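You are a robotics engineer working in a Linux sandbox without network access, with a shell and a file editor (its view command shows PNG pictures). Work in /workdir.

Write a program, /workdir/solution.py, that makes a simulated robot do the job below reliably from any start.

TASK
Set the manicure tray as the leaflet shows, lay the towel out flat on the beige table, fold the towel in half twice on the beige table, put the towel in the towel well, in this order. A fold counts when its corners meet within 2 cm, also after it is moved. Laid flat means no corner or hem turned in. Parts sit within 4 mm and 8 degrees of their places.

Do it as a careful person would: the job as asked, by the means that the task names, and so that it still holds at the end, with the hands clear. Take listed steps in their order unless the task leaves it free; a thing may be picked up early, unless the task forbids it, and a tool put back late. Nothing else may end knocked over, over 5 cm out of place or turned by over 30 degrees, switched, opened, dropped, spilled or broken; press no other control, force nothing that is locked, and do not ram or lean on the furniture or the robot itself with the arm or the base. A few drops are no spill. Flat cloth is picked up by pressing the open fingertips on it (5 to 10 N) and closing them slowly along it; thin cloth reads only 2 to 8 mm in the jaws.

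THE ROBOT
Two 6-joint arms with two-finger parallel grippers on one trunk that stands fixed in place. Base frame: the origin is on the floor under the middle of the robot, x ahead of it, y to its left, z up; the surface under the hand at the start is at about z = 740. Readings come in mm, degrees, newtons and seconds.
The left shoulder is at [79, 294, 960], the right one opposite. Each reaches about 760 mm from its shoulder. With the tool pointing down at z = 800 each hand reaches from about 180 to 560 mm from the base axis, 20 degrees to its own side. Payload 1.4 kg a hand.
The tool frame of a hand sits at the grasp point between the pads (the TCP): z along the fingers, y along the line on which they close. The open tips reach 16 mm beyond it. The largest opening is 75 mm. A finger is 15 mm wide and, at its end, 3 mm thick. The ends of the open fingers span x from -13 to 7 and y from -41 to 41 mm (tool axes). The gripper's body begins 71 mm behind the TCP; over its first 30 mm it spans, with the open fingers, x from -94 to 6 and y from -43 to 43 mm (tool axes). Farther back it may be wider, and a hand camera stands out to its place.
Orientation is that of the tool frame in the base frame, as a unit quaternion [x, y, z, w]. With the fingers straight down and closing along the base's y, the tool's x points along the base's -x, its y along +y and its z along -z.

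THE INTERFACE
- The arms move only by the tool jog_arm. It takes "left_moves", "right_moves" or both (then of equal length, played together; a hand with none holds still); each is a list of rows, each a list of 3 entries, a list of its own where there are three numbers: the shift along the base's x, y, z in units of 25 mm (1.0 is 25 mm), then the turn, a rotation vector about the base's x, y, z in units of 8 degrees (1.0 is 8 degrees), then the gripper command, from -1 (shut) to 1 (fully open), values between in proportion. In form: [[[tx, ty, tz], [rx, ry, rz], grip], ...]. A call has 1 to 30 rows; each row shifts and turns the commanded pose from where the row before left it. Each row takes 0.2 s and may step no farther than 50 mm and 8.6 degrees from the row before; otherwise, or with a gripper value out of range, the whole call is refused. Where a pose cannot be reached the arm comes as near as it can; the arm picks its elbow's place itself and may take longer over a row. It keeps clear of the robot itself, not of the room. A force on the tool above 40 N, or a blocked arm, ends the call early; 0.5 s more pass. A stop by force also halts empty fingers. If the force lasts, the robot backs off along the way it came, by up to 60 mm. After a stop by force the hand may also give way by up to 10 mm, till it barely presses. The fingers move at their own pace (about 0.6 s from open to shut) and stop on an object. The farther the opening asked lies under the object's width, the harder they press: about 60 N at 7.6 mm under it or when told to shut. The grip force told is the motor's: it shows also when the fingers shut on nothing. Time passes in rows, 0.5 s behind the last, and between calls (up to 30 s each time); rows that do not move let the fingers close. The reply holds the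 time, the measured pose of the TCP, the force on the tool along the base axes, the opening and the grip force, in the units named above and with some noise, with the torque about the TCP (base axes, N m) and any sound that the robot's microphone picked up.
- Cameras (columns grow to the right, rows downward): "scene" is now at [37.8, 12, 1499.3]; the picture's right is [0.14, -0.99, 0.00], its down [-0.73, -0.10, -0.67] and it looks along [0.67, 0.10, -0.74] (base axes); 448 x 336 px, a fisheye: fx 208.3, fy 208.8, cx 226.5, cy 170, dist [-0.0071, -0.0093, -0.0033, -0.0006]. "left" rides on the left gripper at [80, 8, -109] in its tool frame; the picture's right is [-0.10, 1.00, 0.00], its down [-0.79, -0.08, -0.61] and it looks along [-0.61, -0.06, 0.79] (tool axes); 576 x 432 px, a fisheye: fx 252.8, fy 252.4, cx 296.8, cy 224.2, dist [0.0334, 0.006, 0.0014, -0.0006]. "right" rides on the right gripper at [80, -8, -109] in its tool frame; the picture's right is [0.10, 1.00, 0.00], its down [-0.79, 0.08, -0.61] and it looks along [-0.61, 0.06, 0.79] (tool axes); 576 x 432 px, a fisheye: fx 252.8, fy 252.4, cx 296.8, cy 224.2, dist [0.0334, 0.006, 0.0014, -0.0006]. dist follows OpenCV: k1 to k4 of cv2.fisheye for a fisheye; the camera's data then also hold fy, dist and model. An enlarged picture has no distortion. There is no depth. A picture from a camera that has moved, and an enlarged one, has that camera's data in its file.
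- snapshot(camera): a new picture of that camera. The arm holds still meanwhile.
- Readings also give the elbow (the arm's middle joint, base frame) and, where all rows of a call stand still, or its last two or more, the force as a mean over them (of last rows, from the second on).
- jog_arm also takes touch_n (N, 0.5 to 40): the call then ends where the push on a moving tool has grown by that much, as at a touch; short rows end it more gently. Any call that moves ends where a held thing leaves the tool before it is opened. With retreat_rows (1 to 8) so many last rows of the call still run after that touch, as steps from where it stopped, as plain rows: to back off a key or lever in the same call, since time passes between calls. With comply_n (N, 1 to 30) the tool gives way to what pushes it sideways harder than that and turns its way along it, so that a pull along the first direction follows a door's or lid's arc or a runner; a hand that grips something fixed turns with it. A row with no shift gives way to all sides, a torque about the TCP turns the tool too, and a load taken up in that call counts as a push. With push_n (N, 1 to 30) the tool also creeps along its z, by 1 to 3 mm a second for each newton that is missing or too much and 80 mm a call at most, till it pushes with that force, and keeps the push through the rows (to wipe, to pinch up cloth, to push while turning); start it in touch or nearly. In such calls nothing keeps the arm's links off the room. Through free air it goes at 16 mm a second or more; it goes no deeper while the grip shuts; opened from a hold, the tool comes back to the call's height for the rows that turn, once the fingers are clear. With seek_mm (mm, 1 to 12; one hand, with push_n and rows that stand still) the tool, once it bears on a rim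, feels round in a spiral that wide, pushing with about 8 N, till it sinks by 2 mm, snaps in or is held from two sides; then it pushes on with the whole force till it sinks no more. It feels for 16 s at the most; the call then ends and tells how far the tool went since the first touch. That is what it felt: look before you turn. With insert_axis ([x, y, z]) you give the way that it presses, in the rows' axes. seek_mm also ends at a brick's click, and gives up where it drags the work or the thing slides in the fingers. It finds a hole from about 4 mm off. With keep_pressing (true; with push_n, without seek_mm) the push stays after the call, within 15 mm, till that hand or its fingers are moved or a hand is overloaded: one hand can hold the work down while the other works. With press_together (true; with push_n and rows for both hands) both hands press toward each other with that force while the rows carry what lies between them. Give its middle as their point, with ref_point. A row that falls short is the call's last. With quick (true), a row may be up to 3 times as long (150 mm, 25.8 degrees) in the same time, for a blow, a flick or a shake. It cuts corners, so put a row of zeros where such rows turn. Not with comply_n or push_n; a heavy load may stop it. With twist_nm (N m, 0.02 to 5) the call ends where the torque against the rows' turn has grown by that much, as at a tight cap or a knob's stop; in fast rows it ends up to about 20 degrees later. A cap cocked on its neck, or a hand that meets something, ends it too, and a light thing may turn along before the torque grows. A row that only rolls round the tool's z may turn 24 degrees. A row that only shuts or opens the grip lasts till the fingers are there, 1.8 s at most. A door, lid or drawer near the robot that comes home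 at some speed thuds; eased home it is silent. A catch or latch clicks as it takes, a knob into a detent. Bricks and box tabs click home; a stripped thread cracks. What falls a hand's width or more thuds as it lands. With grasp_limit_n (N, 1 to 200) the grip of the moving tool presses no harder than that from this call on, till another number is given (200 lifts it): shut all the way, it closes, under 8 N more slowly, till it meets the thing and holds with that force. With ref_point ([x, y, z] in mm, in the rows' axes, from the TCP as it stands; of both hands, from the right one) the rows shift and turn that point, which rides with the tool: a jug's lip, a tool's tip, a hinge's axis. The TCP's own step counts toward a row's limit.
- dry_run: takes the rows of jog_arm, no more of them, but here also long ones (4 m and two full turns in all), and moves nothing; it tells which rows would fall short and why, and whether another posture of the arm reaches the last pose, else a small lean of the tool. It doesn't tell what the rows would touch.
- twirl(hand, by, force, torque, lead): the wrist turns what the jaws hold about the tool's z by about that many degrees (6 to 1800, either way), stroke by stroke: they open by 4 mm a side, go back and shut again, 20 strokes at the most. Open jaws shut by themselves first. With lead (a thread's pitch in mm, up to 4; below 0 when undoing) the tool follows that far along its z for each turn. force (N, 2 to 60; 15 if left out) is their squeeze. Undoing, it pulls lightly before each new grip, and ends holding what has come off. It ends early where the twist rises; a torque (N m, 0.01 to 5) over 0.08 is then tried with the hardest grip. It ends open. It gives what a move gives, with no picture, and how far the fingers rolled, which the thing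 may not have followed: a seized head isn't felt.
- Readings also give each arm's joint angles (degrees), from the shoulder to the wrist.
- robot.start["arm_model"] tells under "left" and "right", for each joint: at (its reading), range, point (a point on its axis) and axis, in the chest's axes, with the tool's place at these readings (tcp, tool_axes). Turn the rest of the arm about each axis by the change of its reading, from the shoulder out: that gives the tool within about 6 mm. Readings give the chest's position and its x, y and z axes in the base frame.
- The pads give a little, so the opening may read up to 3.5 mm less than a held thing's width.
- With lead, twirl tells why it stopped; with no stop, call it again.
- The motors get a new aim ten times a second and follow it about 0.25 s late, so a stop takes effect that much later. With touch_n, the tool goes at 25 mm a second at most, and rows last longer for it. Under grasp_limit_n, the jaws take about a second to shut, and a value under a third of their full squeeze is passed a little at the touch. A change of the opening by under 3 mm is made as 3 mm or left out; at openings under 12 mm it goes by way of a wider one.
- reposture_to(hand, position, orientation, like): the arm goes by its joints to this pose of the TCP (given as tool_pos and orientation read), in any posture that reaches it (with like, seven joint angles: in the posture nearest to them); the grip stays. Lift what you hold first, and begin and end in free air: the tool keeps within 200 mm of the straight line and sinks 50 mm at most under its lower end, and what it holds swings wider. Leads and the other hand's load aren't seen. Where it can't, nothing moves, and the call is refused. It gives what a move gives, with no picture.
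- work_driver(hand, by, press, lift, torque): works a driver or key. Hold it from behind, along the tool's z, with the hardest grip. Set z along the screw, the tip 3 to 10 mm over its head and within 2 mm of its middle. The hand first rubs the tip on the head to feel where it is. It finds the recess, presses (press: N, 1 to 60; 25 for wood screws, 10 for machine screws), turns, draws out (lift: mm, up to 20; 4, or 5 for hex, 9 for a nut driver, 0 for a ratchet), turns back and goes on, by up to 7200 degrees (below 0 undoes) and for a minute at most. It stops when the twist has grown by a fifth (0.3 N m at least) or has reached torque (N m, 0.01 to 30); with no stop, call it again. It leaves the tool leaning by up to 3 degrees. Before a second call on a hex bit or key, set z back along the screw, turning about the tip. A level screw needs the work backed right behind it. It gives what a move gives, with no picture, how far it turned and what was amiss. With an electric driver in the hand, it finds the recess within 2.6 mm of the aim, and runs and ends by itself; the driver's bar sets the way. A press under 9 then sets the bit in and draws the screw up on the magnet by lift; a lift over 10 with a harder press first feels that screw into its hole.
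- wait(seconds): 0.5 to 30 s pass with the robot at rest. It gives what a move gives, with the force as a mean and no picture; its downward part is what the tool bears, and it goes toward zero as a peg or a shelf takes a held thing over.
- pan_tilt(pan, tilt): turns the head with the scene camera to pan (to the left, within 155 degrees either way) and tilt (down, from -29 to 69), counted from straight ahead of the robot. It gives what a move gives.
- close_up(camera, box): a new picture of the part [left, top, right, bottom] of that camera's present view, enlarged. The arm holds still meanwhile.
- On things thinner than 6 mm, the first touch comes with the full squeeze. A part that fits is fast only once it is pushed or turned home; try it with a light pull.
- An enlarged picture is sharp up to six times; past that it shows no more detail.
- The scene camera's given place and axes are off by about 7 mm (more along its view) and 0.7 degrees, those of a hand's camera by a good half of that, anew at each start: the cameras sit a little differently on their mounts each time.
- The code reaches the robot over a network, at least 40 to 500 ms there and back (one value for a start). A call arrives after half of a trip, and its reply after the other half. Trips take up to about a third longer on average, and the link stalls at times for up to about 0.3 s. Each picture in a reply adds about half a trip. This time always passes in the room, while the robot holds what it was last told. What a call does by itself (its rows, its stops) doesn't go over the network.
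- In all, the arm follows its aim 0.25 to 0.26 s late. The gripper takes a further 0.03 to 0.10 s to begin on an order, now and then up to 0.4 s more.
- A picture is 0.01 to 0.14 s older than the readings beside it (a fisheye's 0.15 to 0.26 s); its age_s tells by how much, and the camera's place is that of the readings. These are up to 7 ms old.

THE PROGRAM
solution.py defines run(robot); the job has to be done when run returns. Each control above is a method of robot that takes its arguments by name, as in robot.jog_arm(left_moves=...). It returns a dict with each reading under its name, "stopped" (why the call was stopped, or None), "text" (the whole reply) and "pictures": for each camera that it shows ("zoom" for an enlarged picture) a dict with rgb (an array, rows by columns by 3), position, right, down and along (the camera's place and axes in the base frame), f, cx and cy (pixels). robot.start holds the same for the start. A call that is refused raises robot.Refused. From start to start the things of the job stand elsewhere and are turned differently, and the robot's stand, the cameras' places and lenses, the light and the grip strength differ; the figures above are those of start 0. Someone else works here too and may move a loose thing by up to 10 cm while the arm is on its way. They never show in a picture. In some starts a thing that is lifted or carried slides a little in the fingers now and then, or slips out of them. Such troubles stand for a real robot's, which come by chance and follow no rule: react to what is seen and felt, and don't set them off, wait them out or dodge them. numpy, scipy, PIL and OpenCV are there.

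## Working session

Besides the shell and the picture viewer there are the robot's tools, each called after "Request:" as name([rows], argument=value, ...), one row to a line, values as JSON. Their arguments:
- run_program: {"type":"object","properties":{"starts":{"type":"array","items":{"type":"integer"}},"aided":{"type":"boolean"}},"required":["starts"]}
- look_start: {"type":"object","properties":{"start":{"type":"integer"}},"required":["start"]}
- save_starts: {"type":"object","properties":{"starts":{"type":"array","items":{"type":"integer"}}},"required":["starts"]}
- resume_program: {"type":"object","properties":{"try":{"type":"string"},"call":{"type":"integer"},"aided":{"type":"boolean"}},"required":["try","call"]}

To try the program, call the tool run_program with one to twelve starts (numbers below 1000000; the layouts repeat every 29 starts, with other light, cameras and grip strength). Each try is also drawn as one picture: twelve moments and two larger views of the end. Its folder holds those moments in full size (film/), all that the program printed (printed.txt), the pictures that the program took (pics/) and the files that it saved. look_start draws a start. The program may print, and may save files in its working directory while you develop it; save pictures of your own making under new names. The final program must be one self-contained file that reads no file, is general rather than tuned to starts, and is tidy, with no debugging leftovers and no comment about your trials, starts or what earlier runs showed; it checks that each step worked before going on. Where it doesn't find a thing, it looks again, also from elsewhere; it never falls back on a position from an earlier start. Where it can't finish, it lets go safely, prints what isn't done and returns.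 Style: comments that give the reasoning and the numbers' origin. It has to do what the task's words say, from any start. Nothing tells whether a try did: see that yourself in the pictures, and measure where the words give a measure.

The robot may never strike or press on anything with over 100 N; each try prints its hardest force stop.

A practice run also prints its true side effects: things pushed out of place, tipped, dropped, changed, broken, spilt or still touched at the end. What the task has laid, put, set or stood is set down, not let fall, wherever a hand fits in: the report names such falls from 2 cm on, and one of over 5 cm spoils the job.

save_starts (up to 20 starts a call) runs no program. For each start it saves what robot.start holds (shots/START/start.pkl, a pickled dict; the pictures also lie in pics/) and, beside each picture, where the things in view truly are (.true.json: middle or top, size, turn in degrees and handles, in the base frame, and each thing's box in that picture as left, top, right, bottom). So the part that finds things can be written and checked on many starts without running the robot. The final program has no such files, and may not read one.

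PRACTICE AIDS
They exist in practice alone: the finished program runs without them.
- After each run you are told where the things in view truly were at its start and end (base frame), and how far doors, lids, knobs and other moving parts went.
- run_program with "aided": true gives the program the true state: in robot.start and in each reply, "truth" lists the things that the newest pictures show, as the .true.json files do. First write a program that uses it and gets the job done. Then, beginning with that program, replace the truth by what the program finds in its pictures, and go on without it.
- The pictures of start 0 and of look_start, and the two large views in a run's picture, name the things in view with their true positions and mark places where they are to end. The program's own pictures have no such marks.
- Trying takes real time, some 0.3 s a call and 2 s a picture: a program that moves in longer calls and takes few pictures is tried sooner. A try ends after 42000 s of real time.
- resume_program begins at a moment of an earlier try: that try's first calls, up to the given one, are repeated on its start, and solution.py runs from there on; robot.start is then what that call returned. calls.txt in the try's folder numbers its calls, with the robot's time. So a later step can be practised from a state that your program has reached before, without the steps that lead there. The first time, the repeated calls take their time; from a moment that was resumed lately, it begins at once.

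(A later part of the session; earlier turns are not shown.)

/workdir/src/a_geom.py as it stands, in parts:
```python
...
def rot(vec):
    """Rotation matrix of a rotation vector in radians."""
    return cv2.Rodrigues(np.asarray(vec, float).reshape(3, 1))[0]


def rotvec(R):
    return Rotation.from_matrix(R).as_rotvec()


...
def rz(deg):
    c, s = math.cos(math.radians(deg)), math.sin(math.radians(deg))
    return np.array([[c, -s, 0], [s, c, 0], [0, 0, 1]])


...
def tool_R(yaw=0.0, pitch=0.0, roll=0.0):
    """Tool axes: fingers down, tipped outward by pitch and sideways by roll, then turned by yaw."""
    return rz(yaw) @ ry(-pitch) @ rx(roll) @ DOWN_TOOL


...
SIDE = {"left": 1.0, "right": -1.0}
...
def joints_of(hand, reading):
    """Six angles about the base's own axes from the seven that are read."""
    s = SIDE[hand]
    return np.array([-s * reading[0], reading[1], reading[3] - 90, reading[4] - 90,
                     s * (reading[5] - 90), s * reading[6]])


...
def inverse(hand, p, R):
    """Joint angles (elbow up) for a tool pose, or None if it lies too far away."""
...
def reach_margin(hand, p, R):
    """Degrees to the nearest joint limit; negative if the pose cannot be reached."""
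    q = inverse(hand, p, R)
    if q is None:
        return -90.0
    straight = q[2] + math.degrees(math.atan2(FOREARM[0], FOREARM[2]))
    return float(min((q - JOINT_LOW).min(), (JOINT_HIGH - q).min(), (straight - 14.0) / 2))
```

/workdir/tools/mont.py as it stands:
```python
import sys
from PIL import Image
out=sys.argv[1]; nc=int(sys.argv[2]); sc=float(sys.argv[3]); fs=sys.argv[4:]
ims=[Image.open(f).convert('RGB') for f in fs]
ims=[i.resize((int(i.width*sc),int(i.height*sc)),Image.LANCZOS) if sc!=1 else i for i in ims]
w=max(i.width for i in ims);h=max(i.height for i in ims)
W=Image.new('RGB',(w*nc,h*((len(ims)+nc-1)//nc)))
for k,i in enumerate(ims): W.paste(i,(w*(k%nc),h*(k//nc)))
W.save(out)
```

```bash
cd /workdir; d=$(ls -d runs/* | tail -1); cut -c1-220 $d/printed.txt; ls $d/pics | wc -l
```

```text
s 0.0 0.0 [335.1, 209.3, 962.6] [ 0.2  0.  -0.7] [0.6, 0.9, -0.6] 75.0 None ['scene', 'right', 'left']
still 0.8 1.2 [335.1, 209.6, 962.6] [ 0.2 -0.1 -0.7] [-0.2, 0.2, -0.7] 75.0 None []
time_s: 1.2
left_tool_pos: [335.1, 209.6, 962.6]
left_orientation: [0.006, 1.0, 0.002, 0.001]
left_contact_force: [-0.2, 0.2, -0.7]
left_mean force: [0.04, -0.01, -0.34]
left_wrist_torque: [-0.02, -0.01, -0.01]
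left_opening: 75.0
left_gripper_force: 0.0
left_joint angles: [16.0, 13.1, 0.0, 93.9, 73.0, 90.2, 15.3]
left_elbow: [136.8, 278.0, 1217.0]
right_tool_pos: [278.2, -442.5, 1020.7]
right_orientation: [0.008, 1.0, -0.008, -0.003]
right_contact_force: [0.2, 1.4, 0.3]
right_mean force: [-0.15, -0.12, -0.15]
right_wrist_torque: [0.0, 0.0, -0.05]
right_opening: 75.0
right_gripper_force: 0.0
right_joint angles: [-28.1, 6.4, 0.0, 88.7, 84.9, 90.9, -27.2]
right_elbow: [103.1, -322.9, 1222.1]
left joints allow a turn about the tool's z of: [140.0, -100.0]
chest position: [-0.1, -0.0, 960.0]
chest axes: [[1.0, 0.0, 0.0], [0.0, 1.0, 0.0], [0.0, 0.0, 1.0]]
head pan, tilt: [8.2, 47.6]
['stopped', 'text', 'time_s', 'left_tool_pos', 'left_orientation', 'left_contact_force', 'left_mean force', 'left_wrist_torque', 'left_opening', 'left_gripper_force', 'left_joint angles', 'left_elbow', 'right_tool_pos', 
still 1.6 2.4 [335.1, 209.6, 962.6] [ 0.2 -0.1 -0.7] [0.5, 0.5, 0.1] 75.0 None []
y100 2.5 3.7 [336.6, 308.2, 960.6] [0.5 0.8 1. ] [4.4, 0.1, 1.9] 75.0 None []
still 3.3 4.9 [336.6, 309.3, 960.7] [0.5 0.8 0. ] [5.6, -0.9, 1.5] 75.0 None []
z-25 3.8 5.7 [332.1, 309.5, 940.3] [ 0.3  1.3 -0.1] [3.0, -0.4, 1.7] 75.0 None []
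z-25 4.7 6.5 [332.6, 309.4, 919.9] [ 0.5  0.3 -0.1] [0.5, -0.4, 1.8] 75.0 None []
z-25 5.2 7.3 [332.4, 309.4, 894.7] [ 0.5  0.2 -0.1] [0.1, -1.1, 2.2] 75.0 None []
z+1 5.8 8.1 [337.0, 309.5, 893.8] [ 0.6 -0.9 -0.1] [0.8, -0.4, 2.7] 75.0 None []
z+1 6.4 8.9 [336.9, 309.3, 893.8] [ 0.6 -0.8 -0.2] [-0.6, -0.1, 1.5] 75.0 None []
z+1 6.9 9.7 [336.8, 309.5, 893.8] [ 0.6 -0.8 -0.1] [-0.6, -0.2, 1.3] 75.0 None []
z+1 7.5 10.4 [336.8, 309.3, 893.8] [ 0.6 -0.8 -0.2] [-0.5, -0.3, 0.5] 75.0 None []
z+1 8.0 11.2 [336.7, 309.2, 893.8] [ 0.6 -0.8 -0.2] [-0.9, -1.3, 0.6] 75.0 None []
z+1 9.0 12.0 [336.6, 309.5, 893.8] [ 0.6 -0.8 -0.1] [-1.8, 0.8, -0.7] 75.0 None []
z+1 9.8 12.8 [336.5, 309.4, 893.9] [ 0.5 -0.7 -0.1] [-2.2, 0.6, 0.1] 75.0 None []
z+1 10.5 13.6 [335.3, 309.3, 894.1] [ 0.5 -0.5 -0.2] [-2.5, -1.2, -0.6] 75.0 None []
x+1 11.1 14.4 [334.9, 309.3, 894.2] [ 0.5 -0.3 -0.2] [-3.1, -0.5, -1.7] 75.0 None []
x+1 11.6 15.2 [334.8, 309.4, 894.3] [ 0.5 -0.3 -0.1] [-5.1, -0.8, -1.0] 75.0 None []
x+1 12.2 16.0 [334.7, 309.5, 894.4] [ 0.5 -0.2 -0.1] [-5.0, 0.8, -1.6] 75.0 None []
x+1 12.7 16.8 [335.9, 309.2, 895.4] [ 0.5 -0.5 -0.2] [-5.3, -0.2, -1.7] 75.0 None []
x+1 13.6 17.6 [336.9, 309.2, 895.1] [ 0.5 -0.5 -0.2] [-4.6, 0.2, -1.8] 75.0 None []
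x+1 14.3 18.4 [337.7, 309.1, 895.2] [ 0.5 -0.5 -0.2] [-5.9, -0.1, -0.6] 75.0 None []
x+1 14.9 19.1 [339.0, 309.6, 895.3] [ 0.5 -0.5 -0.2] [-6.2, 0.6, -2.0] 75.0 None []
x+1 15.5 19.9 [340.4, 309.5, 895.6] [ 0.5 -0.5 -0.2] [-5.0, -0.1, -1.0] 75.0 None []
y-1 16.1 20.7 [340.7, 309.3, 895.8] [ 0.5 -0.5 -0.2] [-5.4, -0.5, -1.2] 75.0 None []
y-1 16.7 21.5 [340.5, 308.6, 895.9] [ 0.5 -0.5 -0.3] [-4.6, 0.2, -1.2] 75.0 None []
y-1 17.3 22.3 [340.5, 308.5, 895.9] [ 0.5 -0.5 -0.3] [-4.6, 0.4, -1.8] 75.0 None []
y-1 18.1 23.1 [340.7, 308.3, 895.9] [ 0.5 -0.5 -0.3] [-5.3, 0.2, -1.1] 75.0 None []
y-1 18.8 23.9 [340.7, 307.5, 895.9] [ 0.5 -0.5 -0.5] [-5.6, 0.6, -0.6] 75.0 None []
y-1 19.4 24.7 [341.0, 306.8, 896.0] [ 0.3 -0.5 -0.7] [-4.5, 0.8, -1.2] 75.0 None []
y-1 20.1 25.5 [340.9, 305.2, 896.0] [ 0.3 -0.5 -0.9] [-4.3, 1.6, -0.9] 75.0 None []
y-1 20.7 26.3 [341.2, 304.8, 896.0] [ 0.3 -0.5 -1. ] [-3.8, 1.0, -1.0] 75.0 None []
ry+1 21.3 27.1 [340.5, 304.1, 894.5] [ 0.5  0.5 -1. ] [-4.9, 0.3, -1.4] 75.0 None []
ry+1 21.9 27.9 [340.8, 304.0, 896.0] [ 0.5  1.1 -1. ] [-7.2, 1.5, -1.3] 75.0 None []
ry+1 22.7 28.6 [341.3, 304.0, 895.5] [ 0.5  2.2 -1. ] [-4.3, 0.4, -1.5] 75.0 None []
ry+1 23.4 29.4 [341.4, 304.0, 895.9] [ 0.3  3.3 -1. ] [-5.7, 1.4, -0.9] 75.0 None []
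ry+1 24.1 30.2 [341.5, 303.9, 895.0] [ 0.3  4.4 -1. ] [-4.9, 0.6, -1.3] 75.0 None []
ry+1 24.8 31.0 [342.0, 304.0, 895.6] [ 0.3  5.3 -1. ] [-5.5, 1.4, -1.0] 75.0 None []
ry+1 25.4 31.8 [341.4, 303.8, 896.1] [ 0.2  6.3 -1. ] [-6.6, 1.1, -1.4] 75.0 None []
ry+1 26.1 32.6 [341.8, 303.8, 895.7] [ 0.2  7.2 -1. ] [-5.2, 0.1, -0.3] 75.0 None []
fast 27.2 34.0 [346.5, 303.5, 891.7] [ 0.5  8.1 -3.3] [6.2, -0.4, 0.7] 75.0 None []
wait 28.8 35.6 [346.1, 302.1, 891.5] [ 0.5  8.1 -1.7] [4.6, 0.3, 0.3] 75.0 None []
y125 30.6 38.0 [344.2, 423.5, 803.3] [-0.3  7.9  0. ] [0.0, 0.1, 1.7] 75.0 None []
touch 33.1 41.0 [349.0, 425.3, 757.7] [-0.1  6.8  0.1] [0.7, 0.0, 2.7] 75.0 stopped in row 12 (left hand): the force on the tool changed by as much as was asked; the commanded pose now lies on the row's line, as far alon
time_s: 41.0
left_tool_pos: [349.0, 425.3, 757.7]
left_orientation: [-0.001, 0.998, -0.001, -0.059]
left_contact_force: [0.7, 0.0, 2.7]
left_wrist_torque: [-0.07, -0.09, 0.03]
left_opening: 75.0
left_gripper_force: 0.1
left_joint angles: [-19.6, 41.2, 0.0, 104.2, 41.1, 92.2, -19.4]
left_elbow: [243.0, 365.1, 1158.9]
right_tool_pos: [278.2, -442.4, 1020.7]
right_orientation: [0.008, 1.0, -0.007, -0.003]
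right_contact_force: [-0.1, 0.5, -0.4]
right_wrist_torque: [0.01, 0.0, -0.01]
right_opening: 75.0
right_gripper_force: 0.2
right_joint angles: [-28.1, 6.3, 0.0, 88.7, 84.9, 90.9, -27.2]
right_elbow: [103.1, -322.9, 1222.1]
left joints allow a turn about the tool's z of: [100.0, -140.0]
chest position: [-0.1, -0.0, 960.0]
chest axes: [[1.0, 0.0, 0.0], [0.0, 1.0, 0.0], [0.0, 0.0, 1.0]]
head pan, tilt: [8.2, 47.6]
stopped in row 12 (left hand): the force on the tool changed by as much as was asked; the commanded pose now lies on the row's line, as far along as the tool got
still 34.3 42.2 [349.0, 425.2, 757.7] [-0.1  6.8  0.1] [-0.2, 0.3, 2.1] 75.0 None []
push 36.2 44.0 [349.4, 425.6, 756.9] [0.  6.7 0.1] [-0.6, 0.3, 7.8] 75.0 None []
time_s: 44.0
left_tool_pos: [349.4, 425.6, 756.9]
left_orientation: [-0.001, 0.998, 0.0, -0.058]
left_contact_force: [-0.6, 0.3, 7.8]
left_mean force: [0.21, 0.15, 4.42]
left_wrist_torque: [-0.25, -0.02, 0.03]
left_opening: 75.0
left_gripper_force: 0.1
left_joint angles: [-19.7, 41.3, 0.0, 104.2, 40.8, 92.2, -19.4]
left_elbow: [243.0, 365.0, 1158.1]
right_tool_pos: [278.2, -442.4, 1020.7]
right_orientation: [0.008, 1.0, -0.007, -0.003]
right_contact_force: [-0.2, -0.2, 0.7]
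right_mean force: [-0.08, -0.09, 0.02]
right_wrist_torque: [0.0, 0.02, 0.0]
right_opening: 75.0
right_gripper_force: 0.0
right_joint angles: [-28.1, 6.3, 0.0, 88.7, 84.9, 90.9, -27.2]
right_elbow: [103.1, -322.9, 1222.1]
left joints allow a turn about the tool's z of: [100.0, -140.0]
chest position: [-0.2, -0.1, 960.0]
chest axes: [[1.0, 0.0, 0.0001], [0.0, 1.0, 0.0001], [-0.0001, -0.0001, 1.0]]
head pan, tilt: [8.2, 47.6]
push 39.3 47.0 [351.2, 424.7, 756.6] [-0.5  6.2  0.2] [-0.5, 0.0, 8.4] 0.0 None []
time_s: 47.0
left_tool_pos: [351.2, 424.7, 756.6]
left_orientation: [-0.002, 0.999, -0.004, -0.054]
left_contact_force: [-0.5, 0.0, 8.4]
left_mean force: [-0.09, -0.82, 9.48]
left_wrist_torque: [-0.1, -0.02, -0.03]
left_opening: 0.0
left_gripper_force: 44.5
left_joint angles: [-19.7, 41.3, 0.0, 104.1, 40.6, 91.6, -19.4]
left_elbow: [243.0, 365.0, 1158.1]
right_tool_pos: [278.2, -442.4, 1020.7]
right_orientation: [0.008, 1.0, -0.007, -0.003]
right_contact_force: [0.0, -0.1, 0.0]
right_mean force: [-0.03, 0.02, -0.05]
right_wrist_torque: [0.0, -0.01, 0.0]
right_opening: 75.0
right_gripper_force: 0.0
right_joint angles: [-28.1, 6.3, 0.0, 88.7, 84.9, 90.9, -27.2]
right_elbow: [103.1, -322.9, 1222.1]
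left joints allow a turn about the tool's z of: [100.0, -140.0]
chest position: [-0.2, -0.1, 960.0]
chest axes: [[1.0, 0.0, 0.0001], [0.0, 1.0, 0.0001], [-0.0001, -0.0001, 1.0]]
head pan, tilt: [8.2, 47.6]
up 40.6 47.9 [344.8, 422.2, 780.4] [-0.9  7.3  0.2] [0.3, -0.2, -1.9] 0.0 None []
Traceback (most recent call last):
  File "solution.py", line 140, in run
    r=robot.snapshot(camera='left'); show('snap',r); print(r.get('truth'))
                                     ~~~~^^^^^^^^^^
  File "solution.py", line 115, in show
    print(tag,round(time.time()-t0,1),r['time_s'],r[h+'_tool_pos'],np.round(np.degrees(rotvec(Rotation.from_quat(r[h+'_orientation']).as_matrix()@DOWN_TOOL)),1),r[h+'_contact_force'],r[h+'_opening'],r['stopped'],list(r.g
                                      ~^^^^^^^^^^
KeyError: 'time_s'
8
```

```bash
cd /workdir; cat > exp2.py <<'E'
import pickle
class A0:
    def __init__(s,robot,h):
        s.r=robot; s.h=h; st=robot.start
        s.p=np.array(st[h+'_tool_pos']); s.R=Rotation.from_quat(st[h+'_orientation']).as_matrix(); s.g=1
    def go(s,p,R,v=30,still=2,**kw):
        q0=inverse(s.h,s.p,s.R); q1=inverse(s.h,p,R)
        n=int(max(np.linalg.norm(p-s.p)/v, np.degrees(np.linalg.norm(rotvec(R@s.R.T)))/6))+1
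        rows=[];p0,R0=s.p,s.R
        for i in range(1,n+1):
            pp=p0+(p-p0)*i/n; RR=rot(rotvec(R@R0.T)*i/n)@R0
            rows.append([list((pp-s.p)/25),list(np.degrees(rotvec(RR@s.R.T))/8),s.g]); s.p,s.R=pp,RR
        rows+=[[[0,0,0],[0,0,0],s.g]]*still
        for k in range(0,len(rows),30):
            r=s.r.jog_arm(**{s.h+'_moves':rows[k:k+30]},**kw)
        return r
def run(robot):
    rng=np.random.default_rng(1); log=[]
    L,Rr=A0(robot,'left'),A0(robot,'right')
    robot.pan_tilt(pan=0,tilt=55)
    print(robot.dry_run(left_moves=[[[20,0,0],[0,0,0],1]])['text'])
    print(robot.dry_run(left_moves=[[[0,0,0],[0,0,0],1]])['text'])
    park={'left':(np.array([250,450,960.]),tool_R(30,0)),'right':(np.array([250,-450,960.]),tool_R(-30,0))}
    L.go(*park['left']); Rr.go(*park['right'])
    for box in ([165,150,275,260],):
        robot.close_up(camera='scene',box=box)
    for a in (L,Rr):
        s=SIDE[a.h]; k=0
        while k<22:
            p=np.array([rng.uniform(260,470),s*rng.uniform(-20,150),rng.uniform(860,930)])
            if a.h=='right': p[2]=max(p[2],900 if p[1]<-90 else 860)
            yaw=math.degrees(math.atan2(p[1]-300*s,p[0]-60))
            R=tool_R(yaw,rng.uniform(-10,35),rng.uniform(-12,12))@rz(rng.uniform(-70,70))
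            if min(reach_margin(a.h,a.p+(p-a.p)*t,rot(rotvec(R@a.R.T)*t)@a.R) for t in np.linspace(.1,1,10))<4: continue
            cam=p+R@np.array([80,8*s,-109])
            if cam[2]<915: continue
            if k==0: a.go(np.array([330,200*s,960.]),tool_R(-20*s,10))
            k+=1
            r=a.go(p,R,still=4)
            pic=robot.snapshot(camera=a.h)['pictures'][a.h]
            log.append(dict(h=a.h,cp=a.p,cR=a.R,r={k:v for k,v in r.items() if k!='pictures'},pic=pic))
        a.go(np.array([330,200*s,960.]),tool_R(-20*s,10))
        a.go(*park[a.h])
    pickle.dump(log,open('log.pkl','wb'))
    # the hands look at one another
    for yaw,g in ((0,1),(-90,1),(-45,-1)):
        L.g=g
        L.go(np.array([300,130,900.]),tool_R(yaw,0))
        Rr.go(np.array([300,-150,940.]),tool_R(90,45))
        robot.snapshot(camera='right')
E
cat src/a_geom.py exp2.py > solution.py; python3 - <<'E'
import sys; sys.path.insert(0,'/workdir/src')
from a_geom import *
print(reach_margin('right',np.array([300,-150,940.]),tool_R(90,45)),reach_margin('left',np.array([300,130,900.]),tool_R(-90,0)))
E
```

```text
40.17927629681904 29.41789848628729
```

Request:
run_program(starts=[0,29,58])

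```text
start 0: the program ran to its end; ended at 184 s after 109 calls; force stops 0; side effects: none; picture: runs/006_start0/film.png
truly, at the start (base frame, mm): manicure tray middle [425.0, 16.0, 752.0], turned -89.0 degrees; hand lotion bottle middle [605.0, -326.0, 768.0], turned -117.0 degrees; cleanser bottle middle [430.0, -504.0, 782.0], turned 74.0 degrees; shine block middle [542.0, -382.0, 782.0], turned 152.0 degrees; salon file middle [522.0, -215.0, 805.0], turned -90.0 degrees; soaking cup middle [308.0, -430.0, 761.0], turned -95.0 degrees; cuticle cream jar middle [244.0, -225.0, 766.0], turned -176.0 degrees; dappen pot middle [470.0, -406.0, 758.0], turned 161.0 degrees; cuticle pusher middle [375.0, -295.0, 806.0], turned -90.0 degrees; towel middle [410.0, 228.0, 764.0], its own corners [[500.0, 294.0, 744.0], [417.0, 238.0, 743.0], [254.0, 177.0, 750.0], [454.0, 303.0, 762.0]], 28% lying open; beige table top [627.0, -390.0, 740.0], turned -90.0 degrees; towel well top [363.0, 15.0, 746.0], turned -89.0 degrees; manicure board middle [410.0, -255.0, 754.0], turned -90.0 degrees
truly, at the end (base frame, mm): manicure tray middle [425.0, 16.0, 752.0], turned -89.0 degrees; hand lotion bottle middle [605.0, -326.0, 768.0], turned -117.0 degrees; cleanser bottle middle [430.0, -504.0, 782.0], turned 74.0 degrees; shine block middle [542.0, -382.0, 782.0], turned 152.0 degrees; salon file middle [522.0, -215.0, 805.0], turned -90.0 degrees; soaking cup middle [308.0, -430.0, 761.0], turned -95.0 degrees; cuticle cream jar middle [244.0, -225.0, 766.0], turned -176.0 degrees; towel middle [410.0, 228.0, 764.0], its own corners [[500.0, 294.0, 744.0], [417.0, 238.0, 743.0], [254.0, 177.0, 750.0], [454.0, 303.0, 762.0]], 28% lying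 open; towel well top [363.0, 15.0, 746.0], turned -89.0 degrees; manicure board middle [410.0, -255.0, 754.0], turned -90.0 degrees; manicure tray leaflet middle [731.0, -136.0, 873.0], turned -88.0 degrees
left hand would fall short: row 1 (row 1: joint 4 at its end (1 is at the shoulder); short by 377.0 mm and 0.0 degrees; no clear posture reaches the last pose from here)
every row is in reach

start 29: the program ran to its end; ended at 187 s after 109 calls; force stops 0; side effects: none; picture: runs/006_start29/film.png
truly, at the start (base frame, mm): manicure tray middle [425.0, 16.0, 752.0], turned -89.0 degrees; hand lotion bottle middle [605.0, -326.0, 768.0], turned -117.0 degrees; cleanser bottle middle [430.0, -504.0, 782.0], turned 74.0 degrees; shine block middle [542.0, -382.0, 782.0], turned 152.0 degrees; salon file middle [522.0, -215.0, 805.0], turned -90.0 degrees; soaking cup middle [308.0, -430.0, 761.0], turned -95.0 degrees; cuticle cream jar middle [244.0, -225.0, 766.0], turned -176.0 degrees; dappen pot middle [470.0, -406.0, 758.0], turned 161.0 degrees; cuticle pusher middle [375.0, -295.0, 806.0], turned -90.0 degrees; towel middle [410.0, 228.0, 764.0], its own corners [[500.0, 294.0, 744.0], [417.0, 238.0, 743.0], [254.0, 177.0, 750.0], [454.0, 303.0, 762.0]], 28% lying open; beige table top [627.0, -390.0, 740.0], turned -90.0 degrees; towel well top [363.0, 15.0, 746.0], turned -89.0 degrees; manicure board middle [410.0, -255.0, 754.0], turned -90.0 degrees
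truly, at the end (base frame, mm): manicure tray middle [425.0, 16.0, 752.0], turned -89.0 degrees; hand lotion bottle middle [605.0, -326.0, 768.0], turned -117.0 degrees; cleanser bottle middle [430.0, -504.0, 782.0], turned 74.0 degrees; shine block middle [542.0, -382.0, 782.0], turned 152.0 degrees; salon file middle [522.0, -215.0, 805.0], turned -90.0 degrees; soaking cup middle [308.0, -430.0, 761.0], turned -95.0 degrees; cuticle cream jar middle [244.0, -225.0, 766.0], turned -176.0 degrees; dappen pot middle [470.0, -406.0, 758.0], turned 161.0 degrees; towel middle [410.0, 228.0, 764.0], its own corners [[500.0, 294.0, 744.0], [417.0, 238.0, 743.0], [254.0, 177.0, 750.0], [454.0, 303.0, 762.0]], 28% lying open; towel well top [363.0, 15.0, 746.0], turned -89.0 degrees; manicure board middle [410.0, -255.0, 754.0], turned -90.0 degrees; manicure tray leaflet middle [731.0, -136.0, 873.0], turned -88.0 degrees
left hand would fall short: row 1 (row 1: joint 4 at its end (1 is at the shoulder); short by 368.0 mm and 0.0 degrees; no clear posture reaches the last pose from here)
every row is in reach

start 58: the program ran to its end; ended at 216 s after 109 calls; force stops 0; side effects: none; picture: runs/006_start58/film.png
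truly, at the start (base frame, mm): manicure tray middle [425.0, 16.0, 752.0], turned -89.0 degrees; hand lotion bottle middle [605.0, -326.0, 768.0], turned -117.0 degrees; cleanser bottle middle [430.0, -504.0, 782.0], turned 74.0 degrees; shine block middle [542.0, -382.0, 782.0], turned 152.0 degrees; salon file middle [522.0, -215.0, 805.0], turned -90.0 degrees; soaking cup middle [308.0, -430.0, 761.0], turned -95.0 degrees; cuticle cream jar middle [244.0, -225.0, 766.0], turned -176.0 degrees; dappen pot middle [470.0, -406.0, 758.0], turned 161.0 degrees; cuticle pusher middle [375.0, -295.0, 806.0], turned -90.0 degrees; towel middle [410.0, 228.0, 764.0], its own corners [[500.0, 294.0, 744.0], [417.0, 238.0, 743.0], [254.0, 177.0, 750.0], [454.0, 303.0, 762.0]], 28% lying open; beige table top [627.0, -390.0, 740.0], turned -90.0 degrees; towel well top [363.0, 15.0, 746.0], turned -89.0 degrees; manicure board middle [410.0, -255.0, 754.0], turned -90.0 degrees
truly, at the end (base frame, mm): manicure tray middle [425.0, 16.0, 752.0], turned -89.0 degrees; hand lotion bottle middle [605.0, -326.0, 768.0], turned -117.0 degrees; cleanser bottle middle [430.0, -504.0, 782.0], turned 74.0 degrees; shine block middle [542.0, -382.0, 782.0], turned 152.0 degrees; salon file middle [522.0, -215.0, 805.0], turned -90.0 degrees; soaking cup middle [308.0, -430.0, 761.0], turned -95.0 degrees; cuticle cream jar middle [244.0, -225.0, 766.0], turned -176.0 degrees; towel middle [410.0, 228.0, 764.0], its own corners [[500.0, 294.0, 744.0], [417.0, 238.0, 743.0], [254.0, 177.0, 750.0], [454.0, 303.0, 762.0]], 28% lying open; towel well top [363.0, 15.0, 746.0], turned -89.0 degrees; manicure board middle [410.0, -255.0, 754.0], turned -90.0 degrees; manicure tray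 leaflet middle [731.0, -136.0, 873.0], turned -88.0 degrees
left hand would fall short: row 1 (row 1: joint 4 at its end (1 is at the shoulder); short by 357.0 mm and 0.0 degrees; no clear posture reaches the last pose from here)
every row is in reach
```

```bash
cd /workdir; ls runs; d=$(ls -d runs/* | tail -1); ls $d $d/pics | head -30
```

```text
002_start1
004_start0
005_start0
006_start0
006_start29
006_start58
runs/006_start58:
calls.txt
film
film.png
log.pkl
pics
printed.txt
solution.py

runs/006_start58/pics:
000_left.json
000_left.png
000_right.json
000_right.png
000_scene.json
000_scene.png
007_zoom.json
007_zoom.png
011_left.json
011_left.png
014_left.json
014_left.png
017_left.json
017_left.png
019_left.json
019_left.png
022_left.json
022_left.png
024_left.json
024_left.png
```

```bash
cd /workdir; d=runs/006_start0; ls $d/pics/*.png | tail -5; python3 tools/mont.py v/a.png 3 0.8 $(ls $d/pics/*_right.png | tail -3) $(ls $d/pics/*_right.png | sed -n '3p;8p;12p')
```

```text
runs/006_start0/pics/119_right.png
runs/006_start0/pics/121_right.png
runs/006_start0/pics/127_right.png
runs/006_start0/pics/131_right.png
runs/006_start0/pics/134_right.png
```

View /workdir/v/a.png

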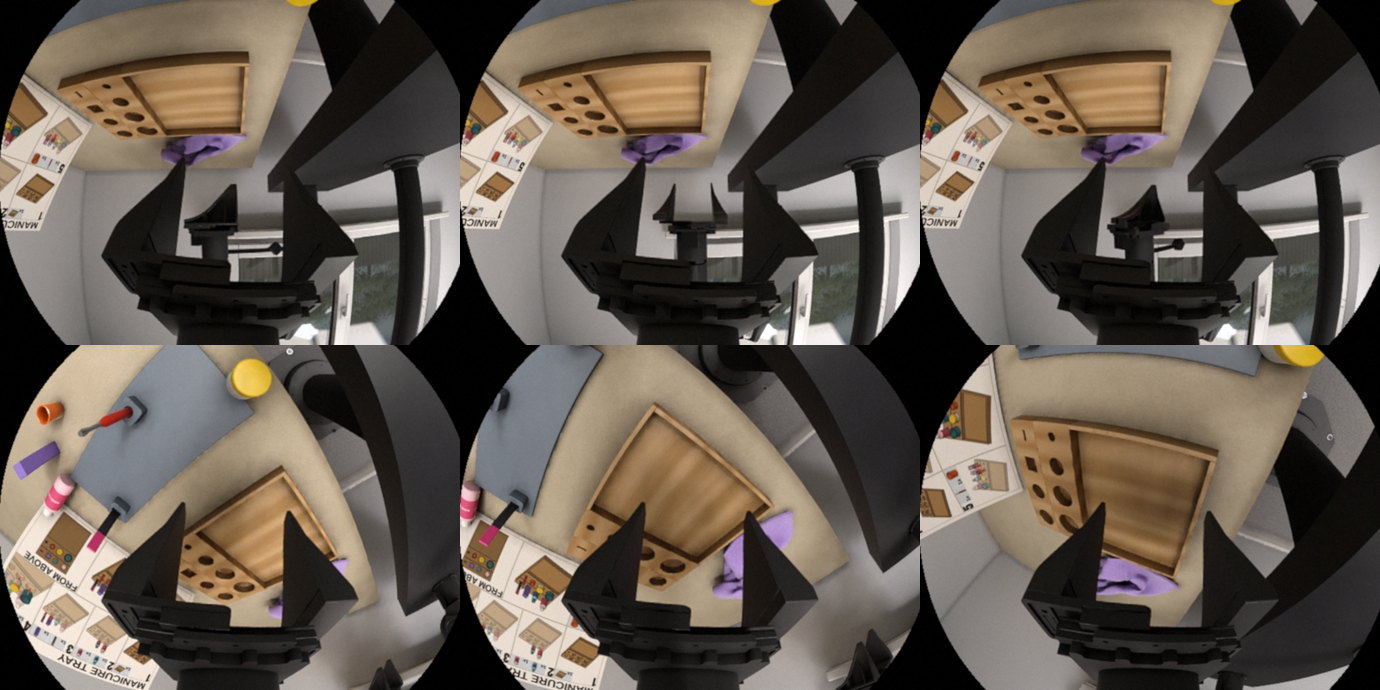

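```bash
cd /workdir; cat > tools/t2.py <<'E'
import sys,pickle; sys.path.insert(0,'src')
from a_geom import *
np.set_printoptions(precision=2,suppress=True,linewidth=170)
for s in (0,29,58):
  log=pickle.load(open(f'runs/006_start{s}/log.pkl','rb'))
  for h in SIDE:
    E=[];S=[];prev=None
    for e in log:
        if e['h']!=h: continue
        qc=inverse(h,e['cp'],e['cR']); qm=joints_of(h,e['r'][h+'_joint angles'])
        if prev is not None: E.append(qc-qm); S.append(qm-prev)
        prev=qm
    E=np.array(E);S=np.array(S)
    print(s,h)
    for j in range(6):
        a=E[S[:,j]>3,j]; b=E[S[:,j]<-3,j]
        print('  j%d  +: %.2f sd %.2f   -: %.2f sd %.2f'%(j,a.mean(),a.std(),b.mean(),b.std()))
E
python3 tools/t2.py;  python3 tools/mont.py v/a.png 2 2 runs/006_start0/pics/007_zoom.png
```

```text
0 left
  j0  +: 0.38 sd 0.22   -: -0.09 sd 0.13
  j1  +: 1.16 sd 0.51   -: -0.99 sd 0.38
  j2  +: 0.73 sd 0.41   -: -1.00 sd 0.70
  j3  +: 0.37 sd 0.55   -: -0.87 sd 0.25
  j4  +: 0.76 sd 0.18   -: -0.91 sd 0.07
  j5  +: 0.60 sd 0.10   -: -1.03 sd 0.16
0 right
  j0  +: 0.24 sd 0.13   -: -0.16 sd 0.10
  j1  +: 1.09 sd 0.43   -: -1.13 sd 0.15
  j2  +: 0.53 sd 0.14   -: -1.15 sd 0.60
  j3  +: 0.75 sd 0.28   -: -0.51 sd 0.29
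  j4  +: 0.58 sd 0.56   -: -0.74 sd 0.64
  j5  +: 0.93 sd 0.15   -: -0.87 sd 0.11
29 left
  j0  +: 0.44 sd 0.20   -: -0.09 sd 0.19
  j1  +: 1.10 sd 0.48   -: -1.04 sd 0.39
  j2  +: 0.91 sd 0.41   -: -0.88 sd 0.67
  j3  +: 0.29 sd 0.57   -: -1.01 sd 0.23
  j4  +: 0.76 sd 0.13   -: -0.91 sd 0.18
  j5  +: 0.57 sd 0.20   -: -1.07 sd 0.15
29 right
  j0  +: 0.42 sd 0.20   -: -0.16 sd 0.10
  j1  +: 1.08 sd 0.53   -: -1.28 sd 0.29
  j2  +: 0.66 sd 0.24   -: -0.89 sd 0.69
  j3  +: 0.58 sd 0.35   -: -0.55 sd 0.16
  j4  +: 0.64 sd 0.55   -: -0.83 sd 0.63
  j5  +: 0.76 sd 0.16   -: -0.96 sd 0.13
58 left
  j0  +: 0.25 sd 0.25   -: -0.19 sd 0.16
  j1  +: 1.19 sd 0.48   -: -0.97 sd 0.43
  j2  +: 0.88 sd 0.38   -: -1.17 sd 0.25
  j3  +: 0.32 sd 0.51   -: -1.20 sd 0.21
  j4  +: 0.74 sd 0.14   -: -0.76 sd 0.22
  j5  +: 0.66 sd 0.17   -: -1.05 sd 0.18
58 right
  j0  +: 0.30 sd 0.17   -: -0.13 sd 0.14
  j1  +: 0.99 sd 0.40   -: -1.15 sd 0.20
  j2  +: 0.61 sd 0.22   -: -0.98 sd 0.53
  j3  +: 0.59 sd 0.27   -: -0.64 sd 0.15
  j4  +: 0.63 sd 0.50   -: -0.67 sd 0.64
  j5  +: 0.90 sd 0.16   -: -0.96 sd 0.13
```

```bash
cd /workdir; cat > src/b_cam.py <<'E'


class View:
    """One picture with its camera: maps between pixels and the base frame."""

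    def __init__(self, pic):
        self.rgb = np.asarray(pic["rgb"])
        self.p = np.array(pic["position"], float)
        u, _, vt = np.linalg.svd(np.column_stack([pic["right"], pic["down"], pic["along"]]))
        self.R = u @ vt
        self.f = np.array([pic["f"], pic.get("fy", pic["f"])], float)
        self.c = np.array([pic["cx"], pic["cy"]], float)
        self.dist = np.array(pic["dist"], float) if pic.get("model") == "fisheye" else None

    def _bend(self, theta):
        t2, k = theta * theta, self.dist
        return theta * (1 + t2 * (k[0] + t2 * (k[1] + t2 * (k[2] + t2 * k[3]))))

    def pixels(self, X):
        """Pixels of points given in the camera's own axes."""
        if self.dist is None:
            return X[..., :2] / np.maximum(X[..., 2:], 1e-3) * self.f + self.c
        r = np.hypot(X[..., 0], X[..., 1]) + 1e-9
        theta = np.minimum(np.arctan2(r, X[..., 2]), 1.6)
        return X[..., :2] * (self._bend(theta) / r)[..., None] * self.f + self.c

    def project(self, P):
        return self.pixels((np.asarray(P, float) - self.p) @ self.R)

    def own_rays(self, px):
        m = (np.asarray(px, float) - self.c) / self.f
        r = np.linalg.norm(m, axis=-1, keepdims=True) + 1e-9
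        theta = np.arctan(r) if self.dist is None else r.copy()
        if self.dist is not None:
            for _ in range(8):
                theta = np.minimum(theta + r - self._bend(theta), 1.6)
        return np.concatenate([m / r * np.sin(theta), np.cos(theta)], -1)

    def rays(self, px):
        return self.own_rays(px) @ self.R.T

    def on_plane(self, px, z):
        d = self.rays(px)
        return self.p + d * ((z - self.p[2]) / np.minimum(d[..., 2], -1e-3))[..., None]

    def inside(self, px, border=2):
        h, w = self.rgb.shape[:2]
        return ((px[..., 0] >= border) & (px[..., 0] <= w - 1 - border)
                & (px[..., 1] >= border) & (px[..., 1] <= h - 1 - border))
E
cat > tools/common.py <<'E'
import sys,pickle,json,glob,os
for f in sorted(glob.glob('/workdir/src/[a-y]_*.py')): exec(compile(open(f).read(),f,'exec'))
np.set_printoptions(precision=2,suppress=True,linewidth=170)
from PIL import Image
def loadpic(png):
    d=json.load(open(png[:-4]+'.json')); d['rgb']=np.array(Image.open(png).convert('RGB')); return d
def save(name,img): Image.fromarray(np.ascontiguousarray(img).astype(np.uint8)).save('/workdir/v/'+name+'.png')
def truth(s):
    th={}
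    for c in ['scene','left','right']:
        for t in json.load(open(f'/workdir/shots/{s%29}/pics/000_{c}.true.json'))['things']: th[t['name']]=t
    return th
def montage(ims,nc):
    h=max(i.shape[0] for i in ims); w=max(i.shape[1] for i in ims)
    W=np.zeros((h*((len(ims)+nc-1)//nc),w*nc,3),np.uint8)
    for k,i in enumerate(ims): W[h*(k//nc):h*(k//nc)+i.shape[0],w*(k%nc):w*(k%nc)+i.shape[1]]=i if i.ndim==3 else i[...,None]
    return W
E
cat > exp3.py <<'E'
import pickle
class A0:
    def __init__(s,robot,h):
        s.r=robot; s.h=h; st=robot.start
        s.p=np.array(st[h+'_tool_pos']); s.R=Rotation.from_quat(st[h+'_orientation']).as_matrix(); s.g=1
    def go(s,p,R,v=30,still=2,**kw):
        p=np.array(p,float)
        n=int(max(np.linalg.norm(p-s.p)/v, np.degrees(np.linalg.norm(rotvec(R@s.R.T)))/6))+1
        rows=[];p0,R0=s.p,s.R
        for i in range(1,n+1):
            pp=p0+(p-p0)*i/n; RR=rot(rotvec(R@R0.T)*i/n)@R0
            rows.append([list((pp-s.p)/25),list(np.degrees(rotvec(RR@s.R.T))/8),s.g]); s.p,s.R=pp,RR
        rows+=[[[0,0,0],[0,0,0],s.g]]*still
        for k in range(0,len(rows),30):
            r=s.r.jog_arm(**{s.h+'_moves':rows[k:k+30]},**kw)
        return r
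def run(robot):
    L,Rr=A0(robot,'left'),A0(robot,'right')
    T={t['name']:t for t in robot.start['truth']}
    robot.pan_tilt(pan=-15,tilt=55)
    L.go([250,450,960.],tool_R(30,0)); Rr.go([220,-600,960.],tool_R(-60,0))
    def zoom(cam,P,half,v):
        c=v.project(np.array(P,float)); robot.close_up(camera=cam,box=[int(c[0]-half),int(c[1]-half),int(c[0]+half),int(c[1]+half)])
    v=View(robot.snapshot(camera='scene')['pictures']['scene'])
    for n in ['hand lotion bottle','cuticle pusher','shine block','salon file']: zoom('scene',T[n]['centre'],35,v)
    zoom('scene',np.array(T['manicure tray']['centre'])+[90,0,0],35,v)
    Rr.go([250,-400,960.],tool_R(0,0))
    for p,R in (([290,-420,880],tool_R(0,10)),([330,-300,930],tool_R(20,10))):
        Rr.go(p,R); v=View(robot.snapshot(camera='right')['pictures']['right'])
        for n in ['hand lotion bottle','cleanser bottle','shine block','soaking cup','cuticle cream jar','dappen pot','cuticle pusher','salon file']:
            c=v.project(np.array(T[n]['centre'],float))
            if v.inside(c,60): zoom('right',T[n]['centre'],55,v)
    Rr.go([250,-400,960.],tool_R(0,0))
    L.go([330,200,960.],tool_R(-20,10))
    L.go([400,10,850.],tool_R(0,0)); v=View(robot.snapshot(camera='left')['pictures']['left'])
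    zoom('left',[520,16,764],140,v); zoom('left',[520,-70,764],50,v); zoom('left',[520,70,764],50,v)
    L.go([440,90,870.],tool_R(-90,0)); v=View(robot.snapshot(camera='left')['pictures']['left'])
    zoom('left',[520,16,764],140,v)
E
cat src/a_geom.py src/b_cam.py exp3.py > solution.py
```

```text
(no output)
```

Request:
run_program(starts=[4], aided=true)

```text
start 4: the program ran to its end; ended at 31 s after 39 calls; force stops 0; side effects: none; picture: runs/007_start4/film.png
truly, at the start (base frame, mm): manicure tray middle [420.0, 2.0, 752.0], turned 10.0 degrees; hand lotion bottle middle [451.0, -221.0, 797.0], turned -139.0 degrees; cleanser bottle middle [594.0, -242.0, 782.0], turned 164.0 degrees; shine block middle [661.0, -406.0, 782.0], turned 22.0 degrees; salon file middle [523.0, -215.0, 805.0], turned -90.0 degrees; soaking cup middle [275.0, -407.0, 761.0], turned 89.0 degrees; cuticle cream jar middle [233.0, -214.0, 762.0], turned 139.0 degrees; dappen pot middle [445.0, -460.0, 758.0], turned -32.0 degrees; cuticle pusher middle [375.0, -295.0, 806.0], turned -90.0 degrees; towel middle [439.0, 218.0, 766.0], its own corners [[526.0, 285.0, 743.0], [445.0, 223.0, 743.0], [290.0, 164.0, 743.0], [474.0, 290.0, 749.0]], 25% lying open; beige table top [627.0, -390.0, 740.0], turned -90.0 degrees; towel well top [431.0, -59.0, 746.0], turned 10.0 degrees; manicure board middle [410.0, -255.0, 754.0], turned -90.0 degrees
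truly, at the end (base frame, mm): manicure tray middle [420.0, 2.0, 752.0], turned 10.0 degrees; hand lotion bottle middle [451.0, -221.0, 797.0], turned -139.0 degrees; cleanser bottle middle [594.0, -242.0, 782.0], turned 164.0 degrees; shine block middle [661.0, -406.0, 782.0], turned 22.0 degrees; salon file middle [523.0, -215.0, 805.0], turned -90.0 degrees; soaking cup middle [275.0, -407.0, 761.0], turned 89.0 degrees; cuticle cream jar middle [233.0, -214.0, 762.0], turned 139.0 degrees; dappen pot middle [445.0, -460.0, 758.0], turned -32.0 degrees; cuticle pusher middle [375.0, -295.0, 806.0], turned -90.0 degrees; towel middle [439.0, 218.0, 766.0], its own corners [[526.0, 285.0, 743.0], [445.0, 223.0, 743.0], [290.0, 164.0, 743.0], [474.0, 290.0, 749.0]], 25% lying open; beige table top [627.0, -390.0, 740.0], turned -90.0 degrees; towel well top [431.0, -59.0, 746.0], turned 10.0 degrees; manicure board middle [410.0, -255.0, 754.0], turned -90.0 degrees; manicure tray leaflet middle [767.0, -136.0, 873.0], turned -88.0 degrees
```

```bash
cd /workdir; d=$(ls -d runs/* | tail -1); ls $d/pics/*zoom.png | wc -l;  python3 tools/mont.py v/a.png 4 0.85 $(ls $d/pics/*zoom.png | head -16)
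```

```text
24
```

View /workdir/v/a.png

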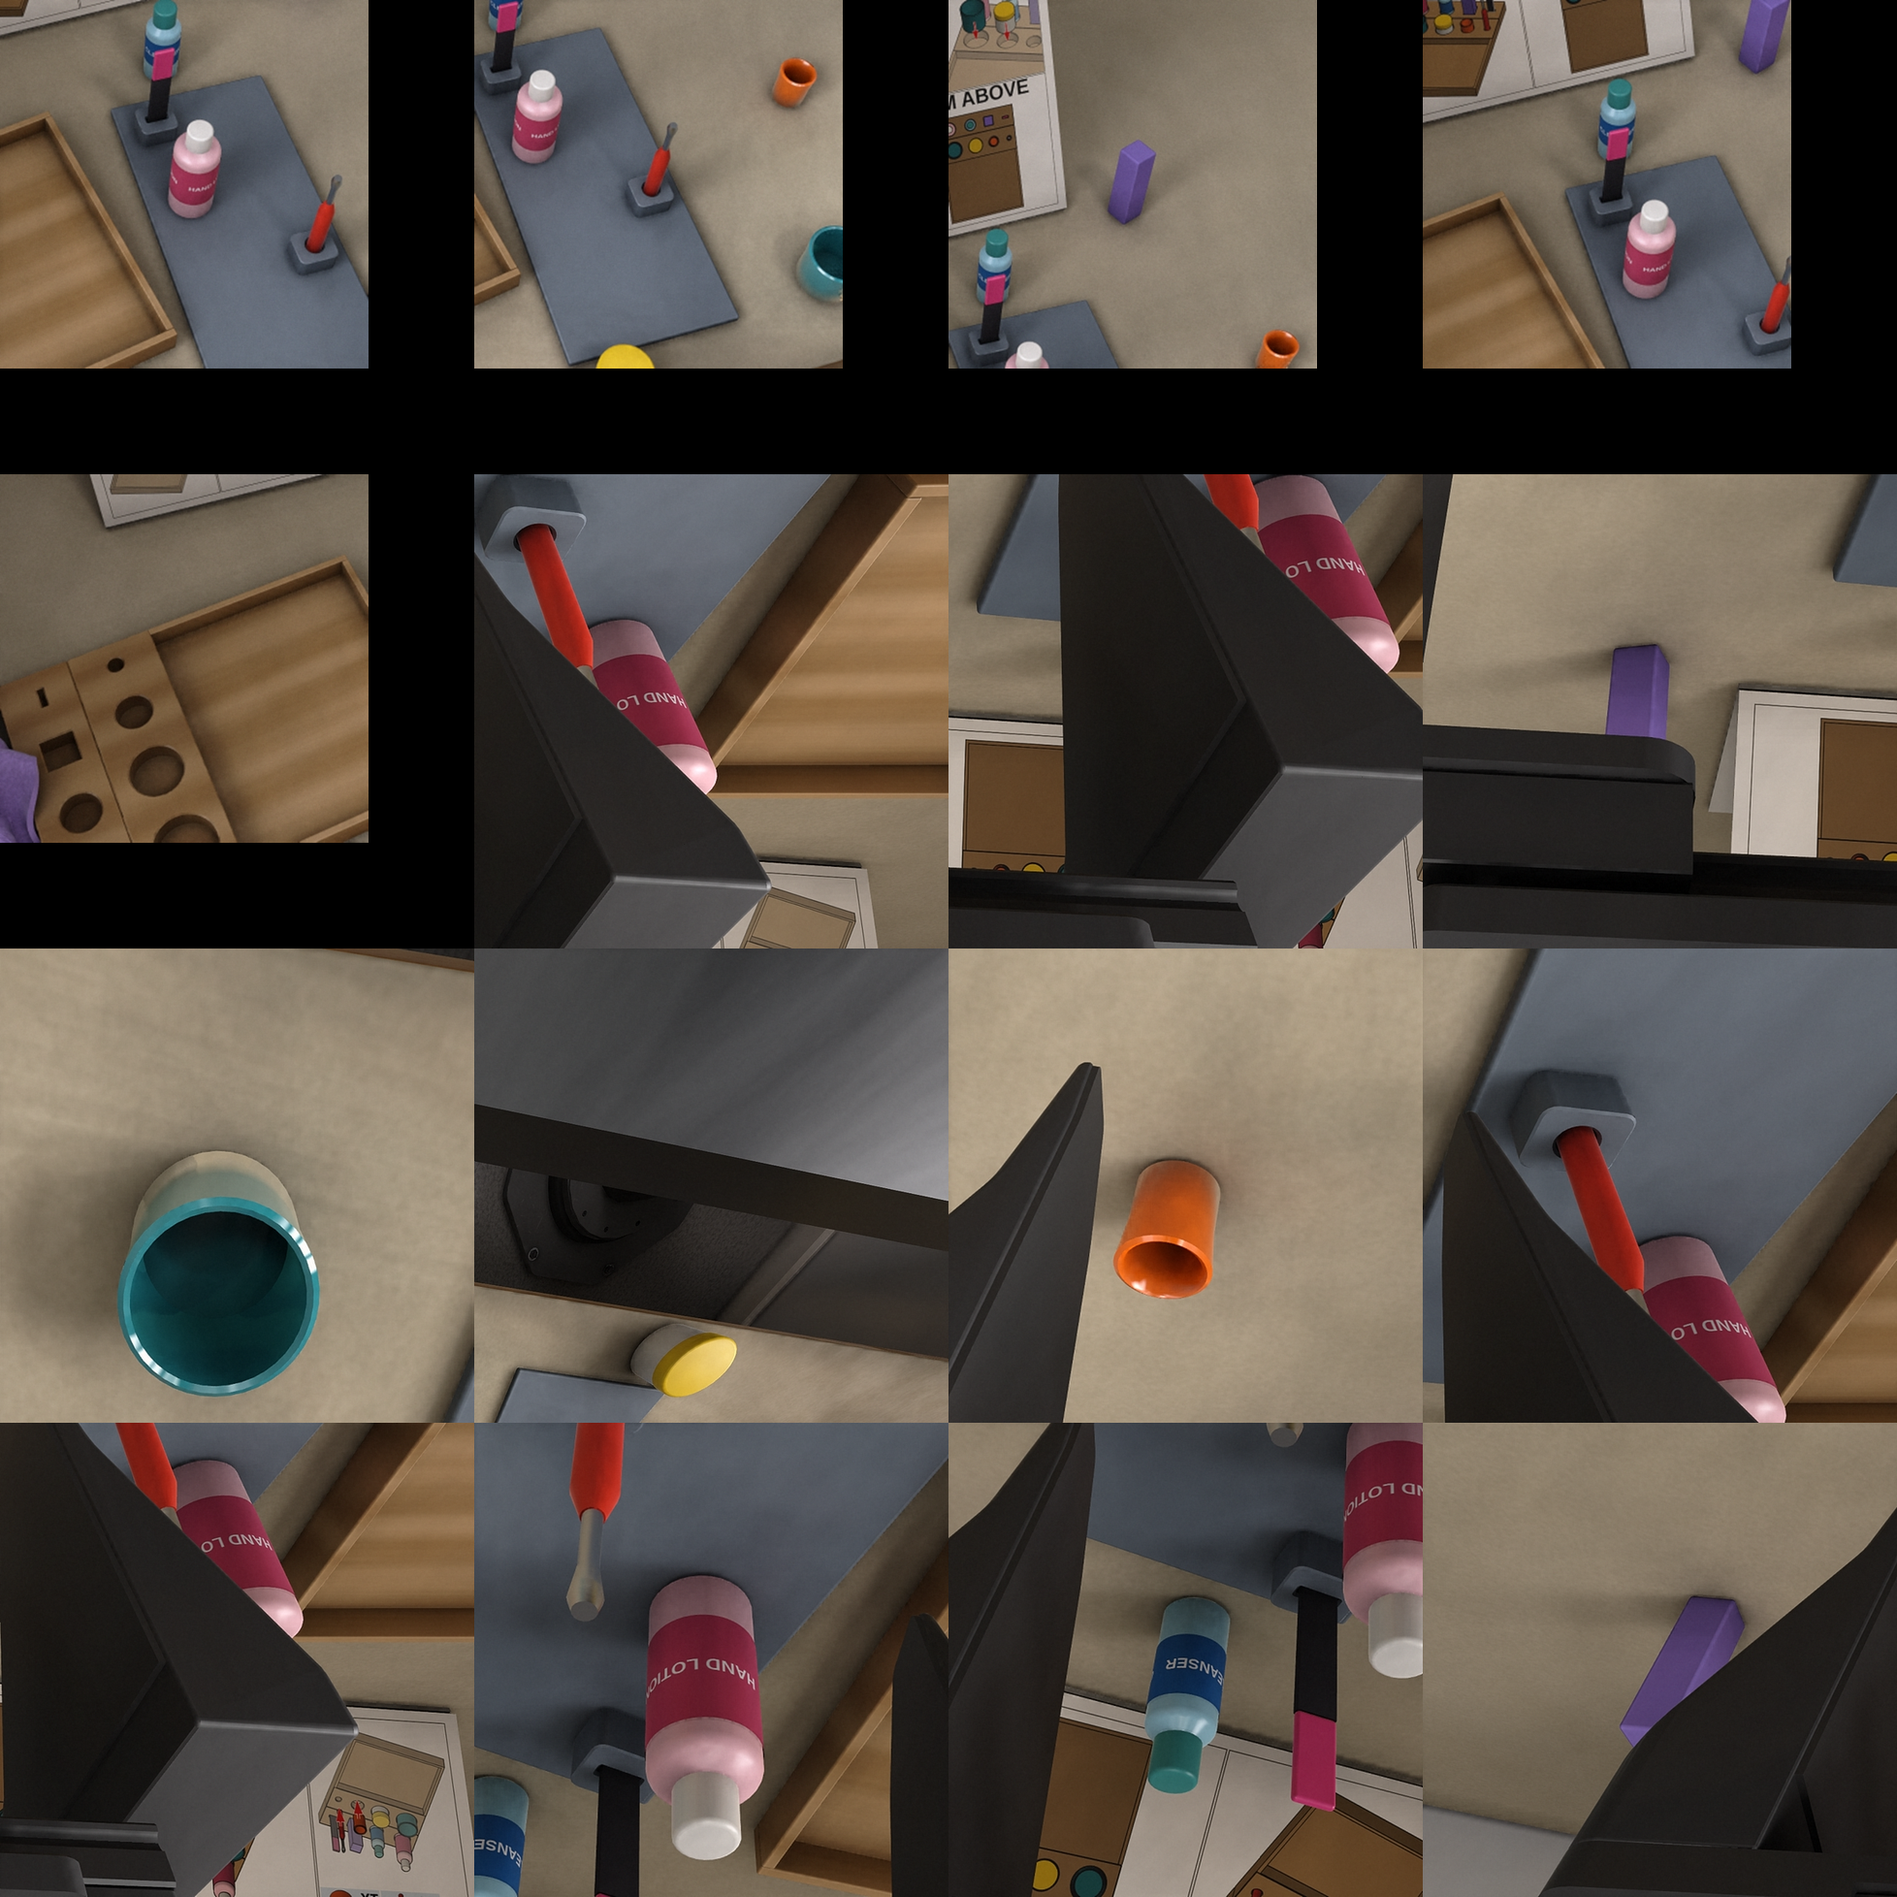

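```bash
cd /workdir; d=$(ls -d runs/* | tail -1); ls $d/pics/*zoom.png $d/pics/*left.png| tail -7;  python3 tools/mont.py v/a.png 2 1 $(ls $d/pics/*zoom.png | tail -2) $(ls $d/pics/*left.png | tail -2)
```

```text
runs/007_start4/pics/032_zoom.png
runs/007_start4/pics/037_left.png
runs/007_start4/pics/038_zoom.png
runs/007_start4/pics/039_zoom.png
runs/007_start4/pics/040_zoom.png
runs/007_start4/pics/043_left.png
runs/007_start4/pics/044_zoom.png
```

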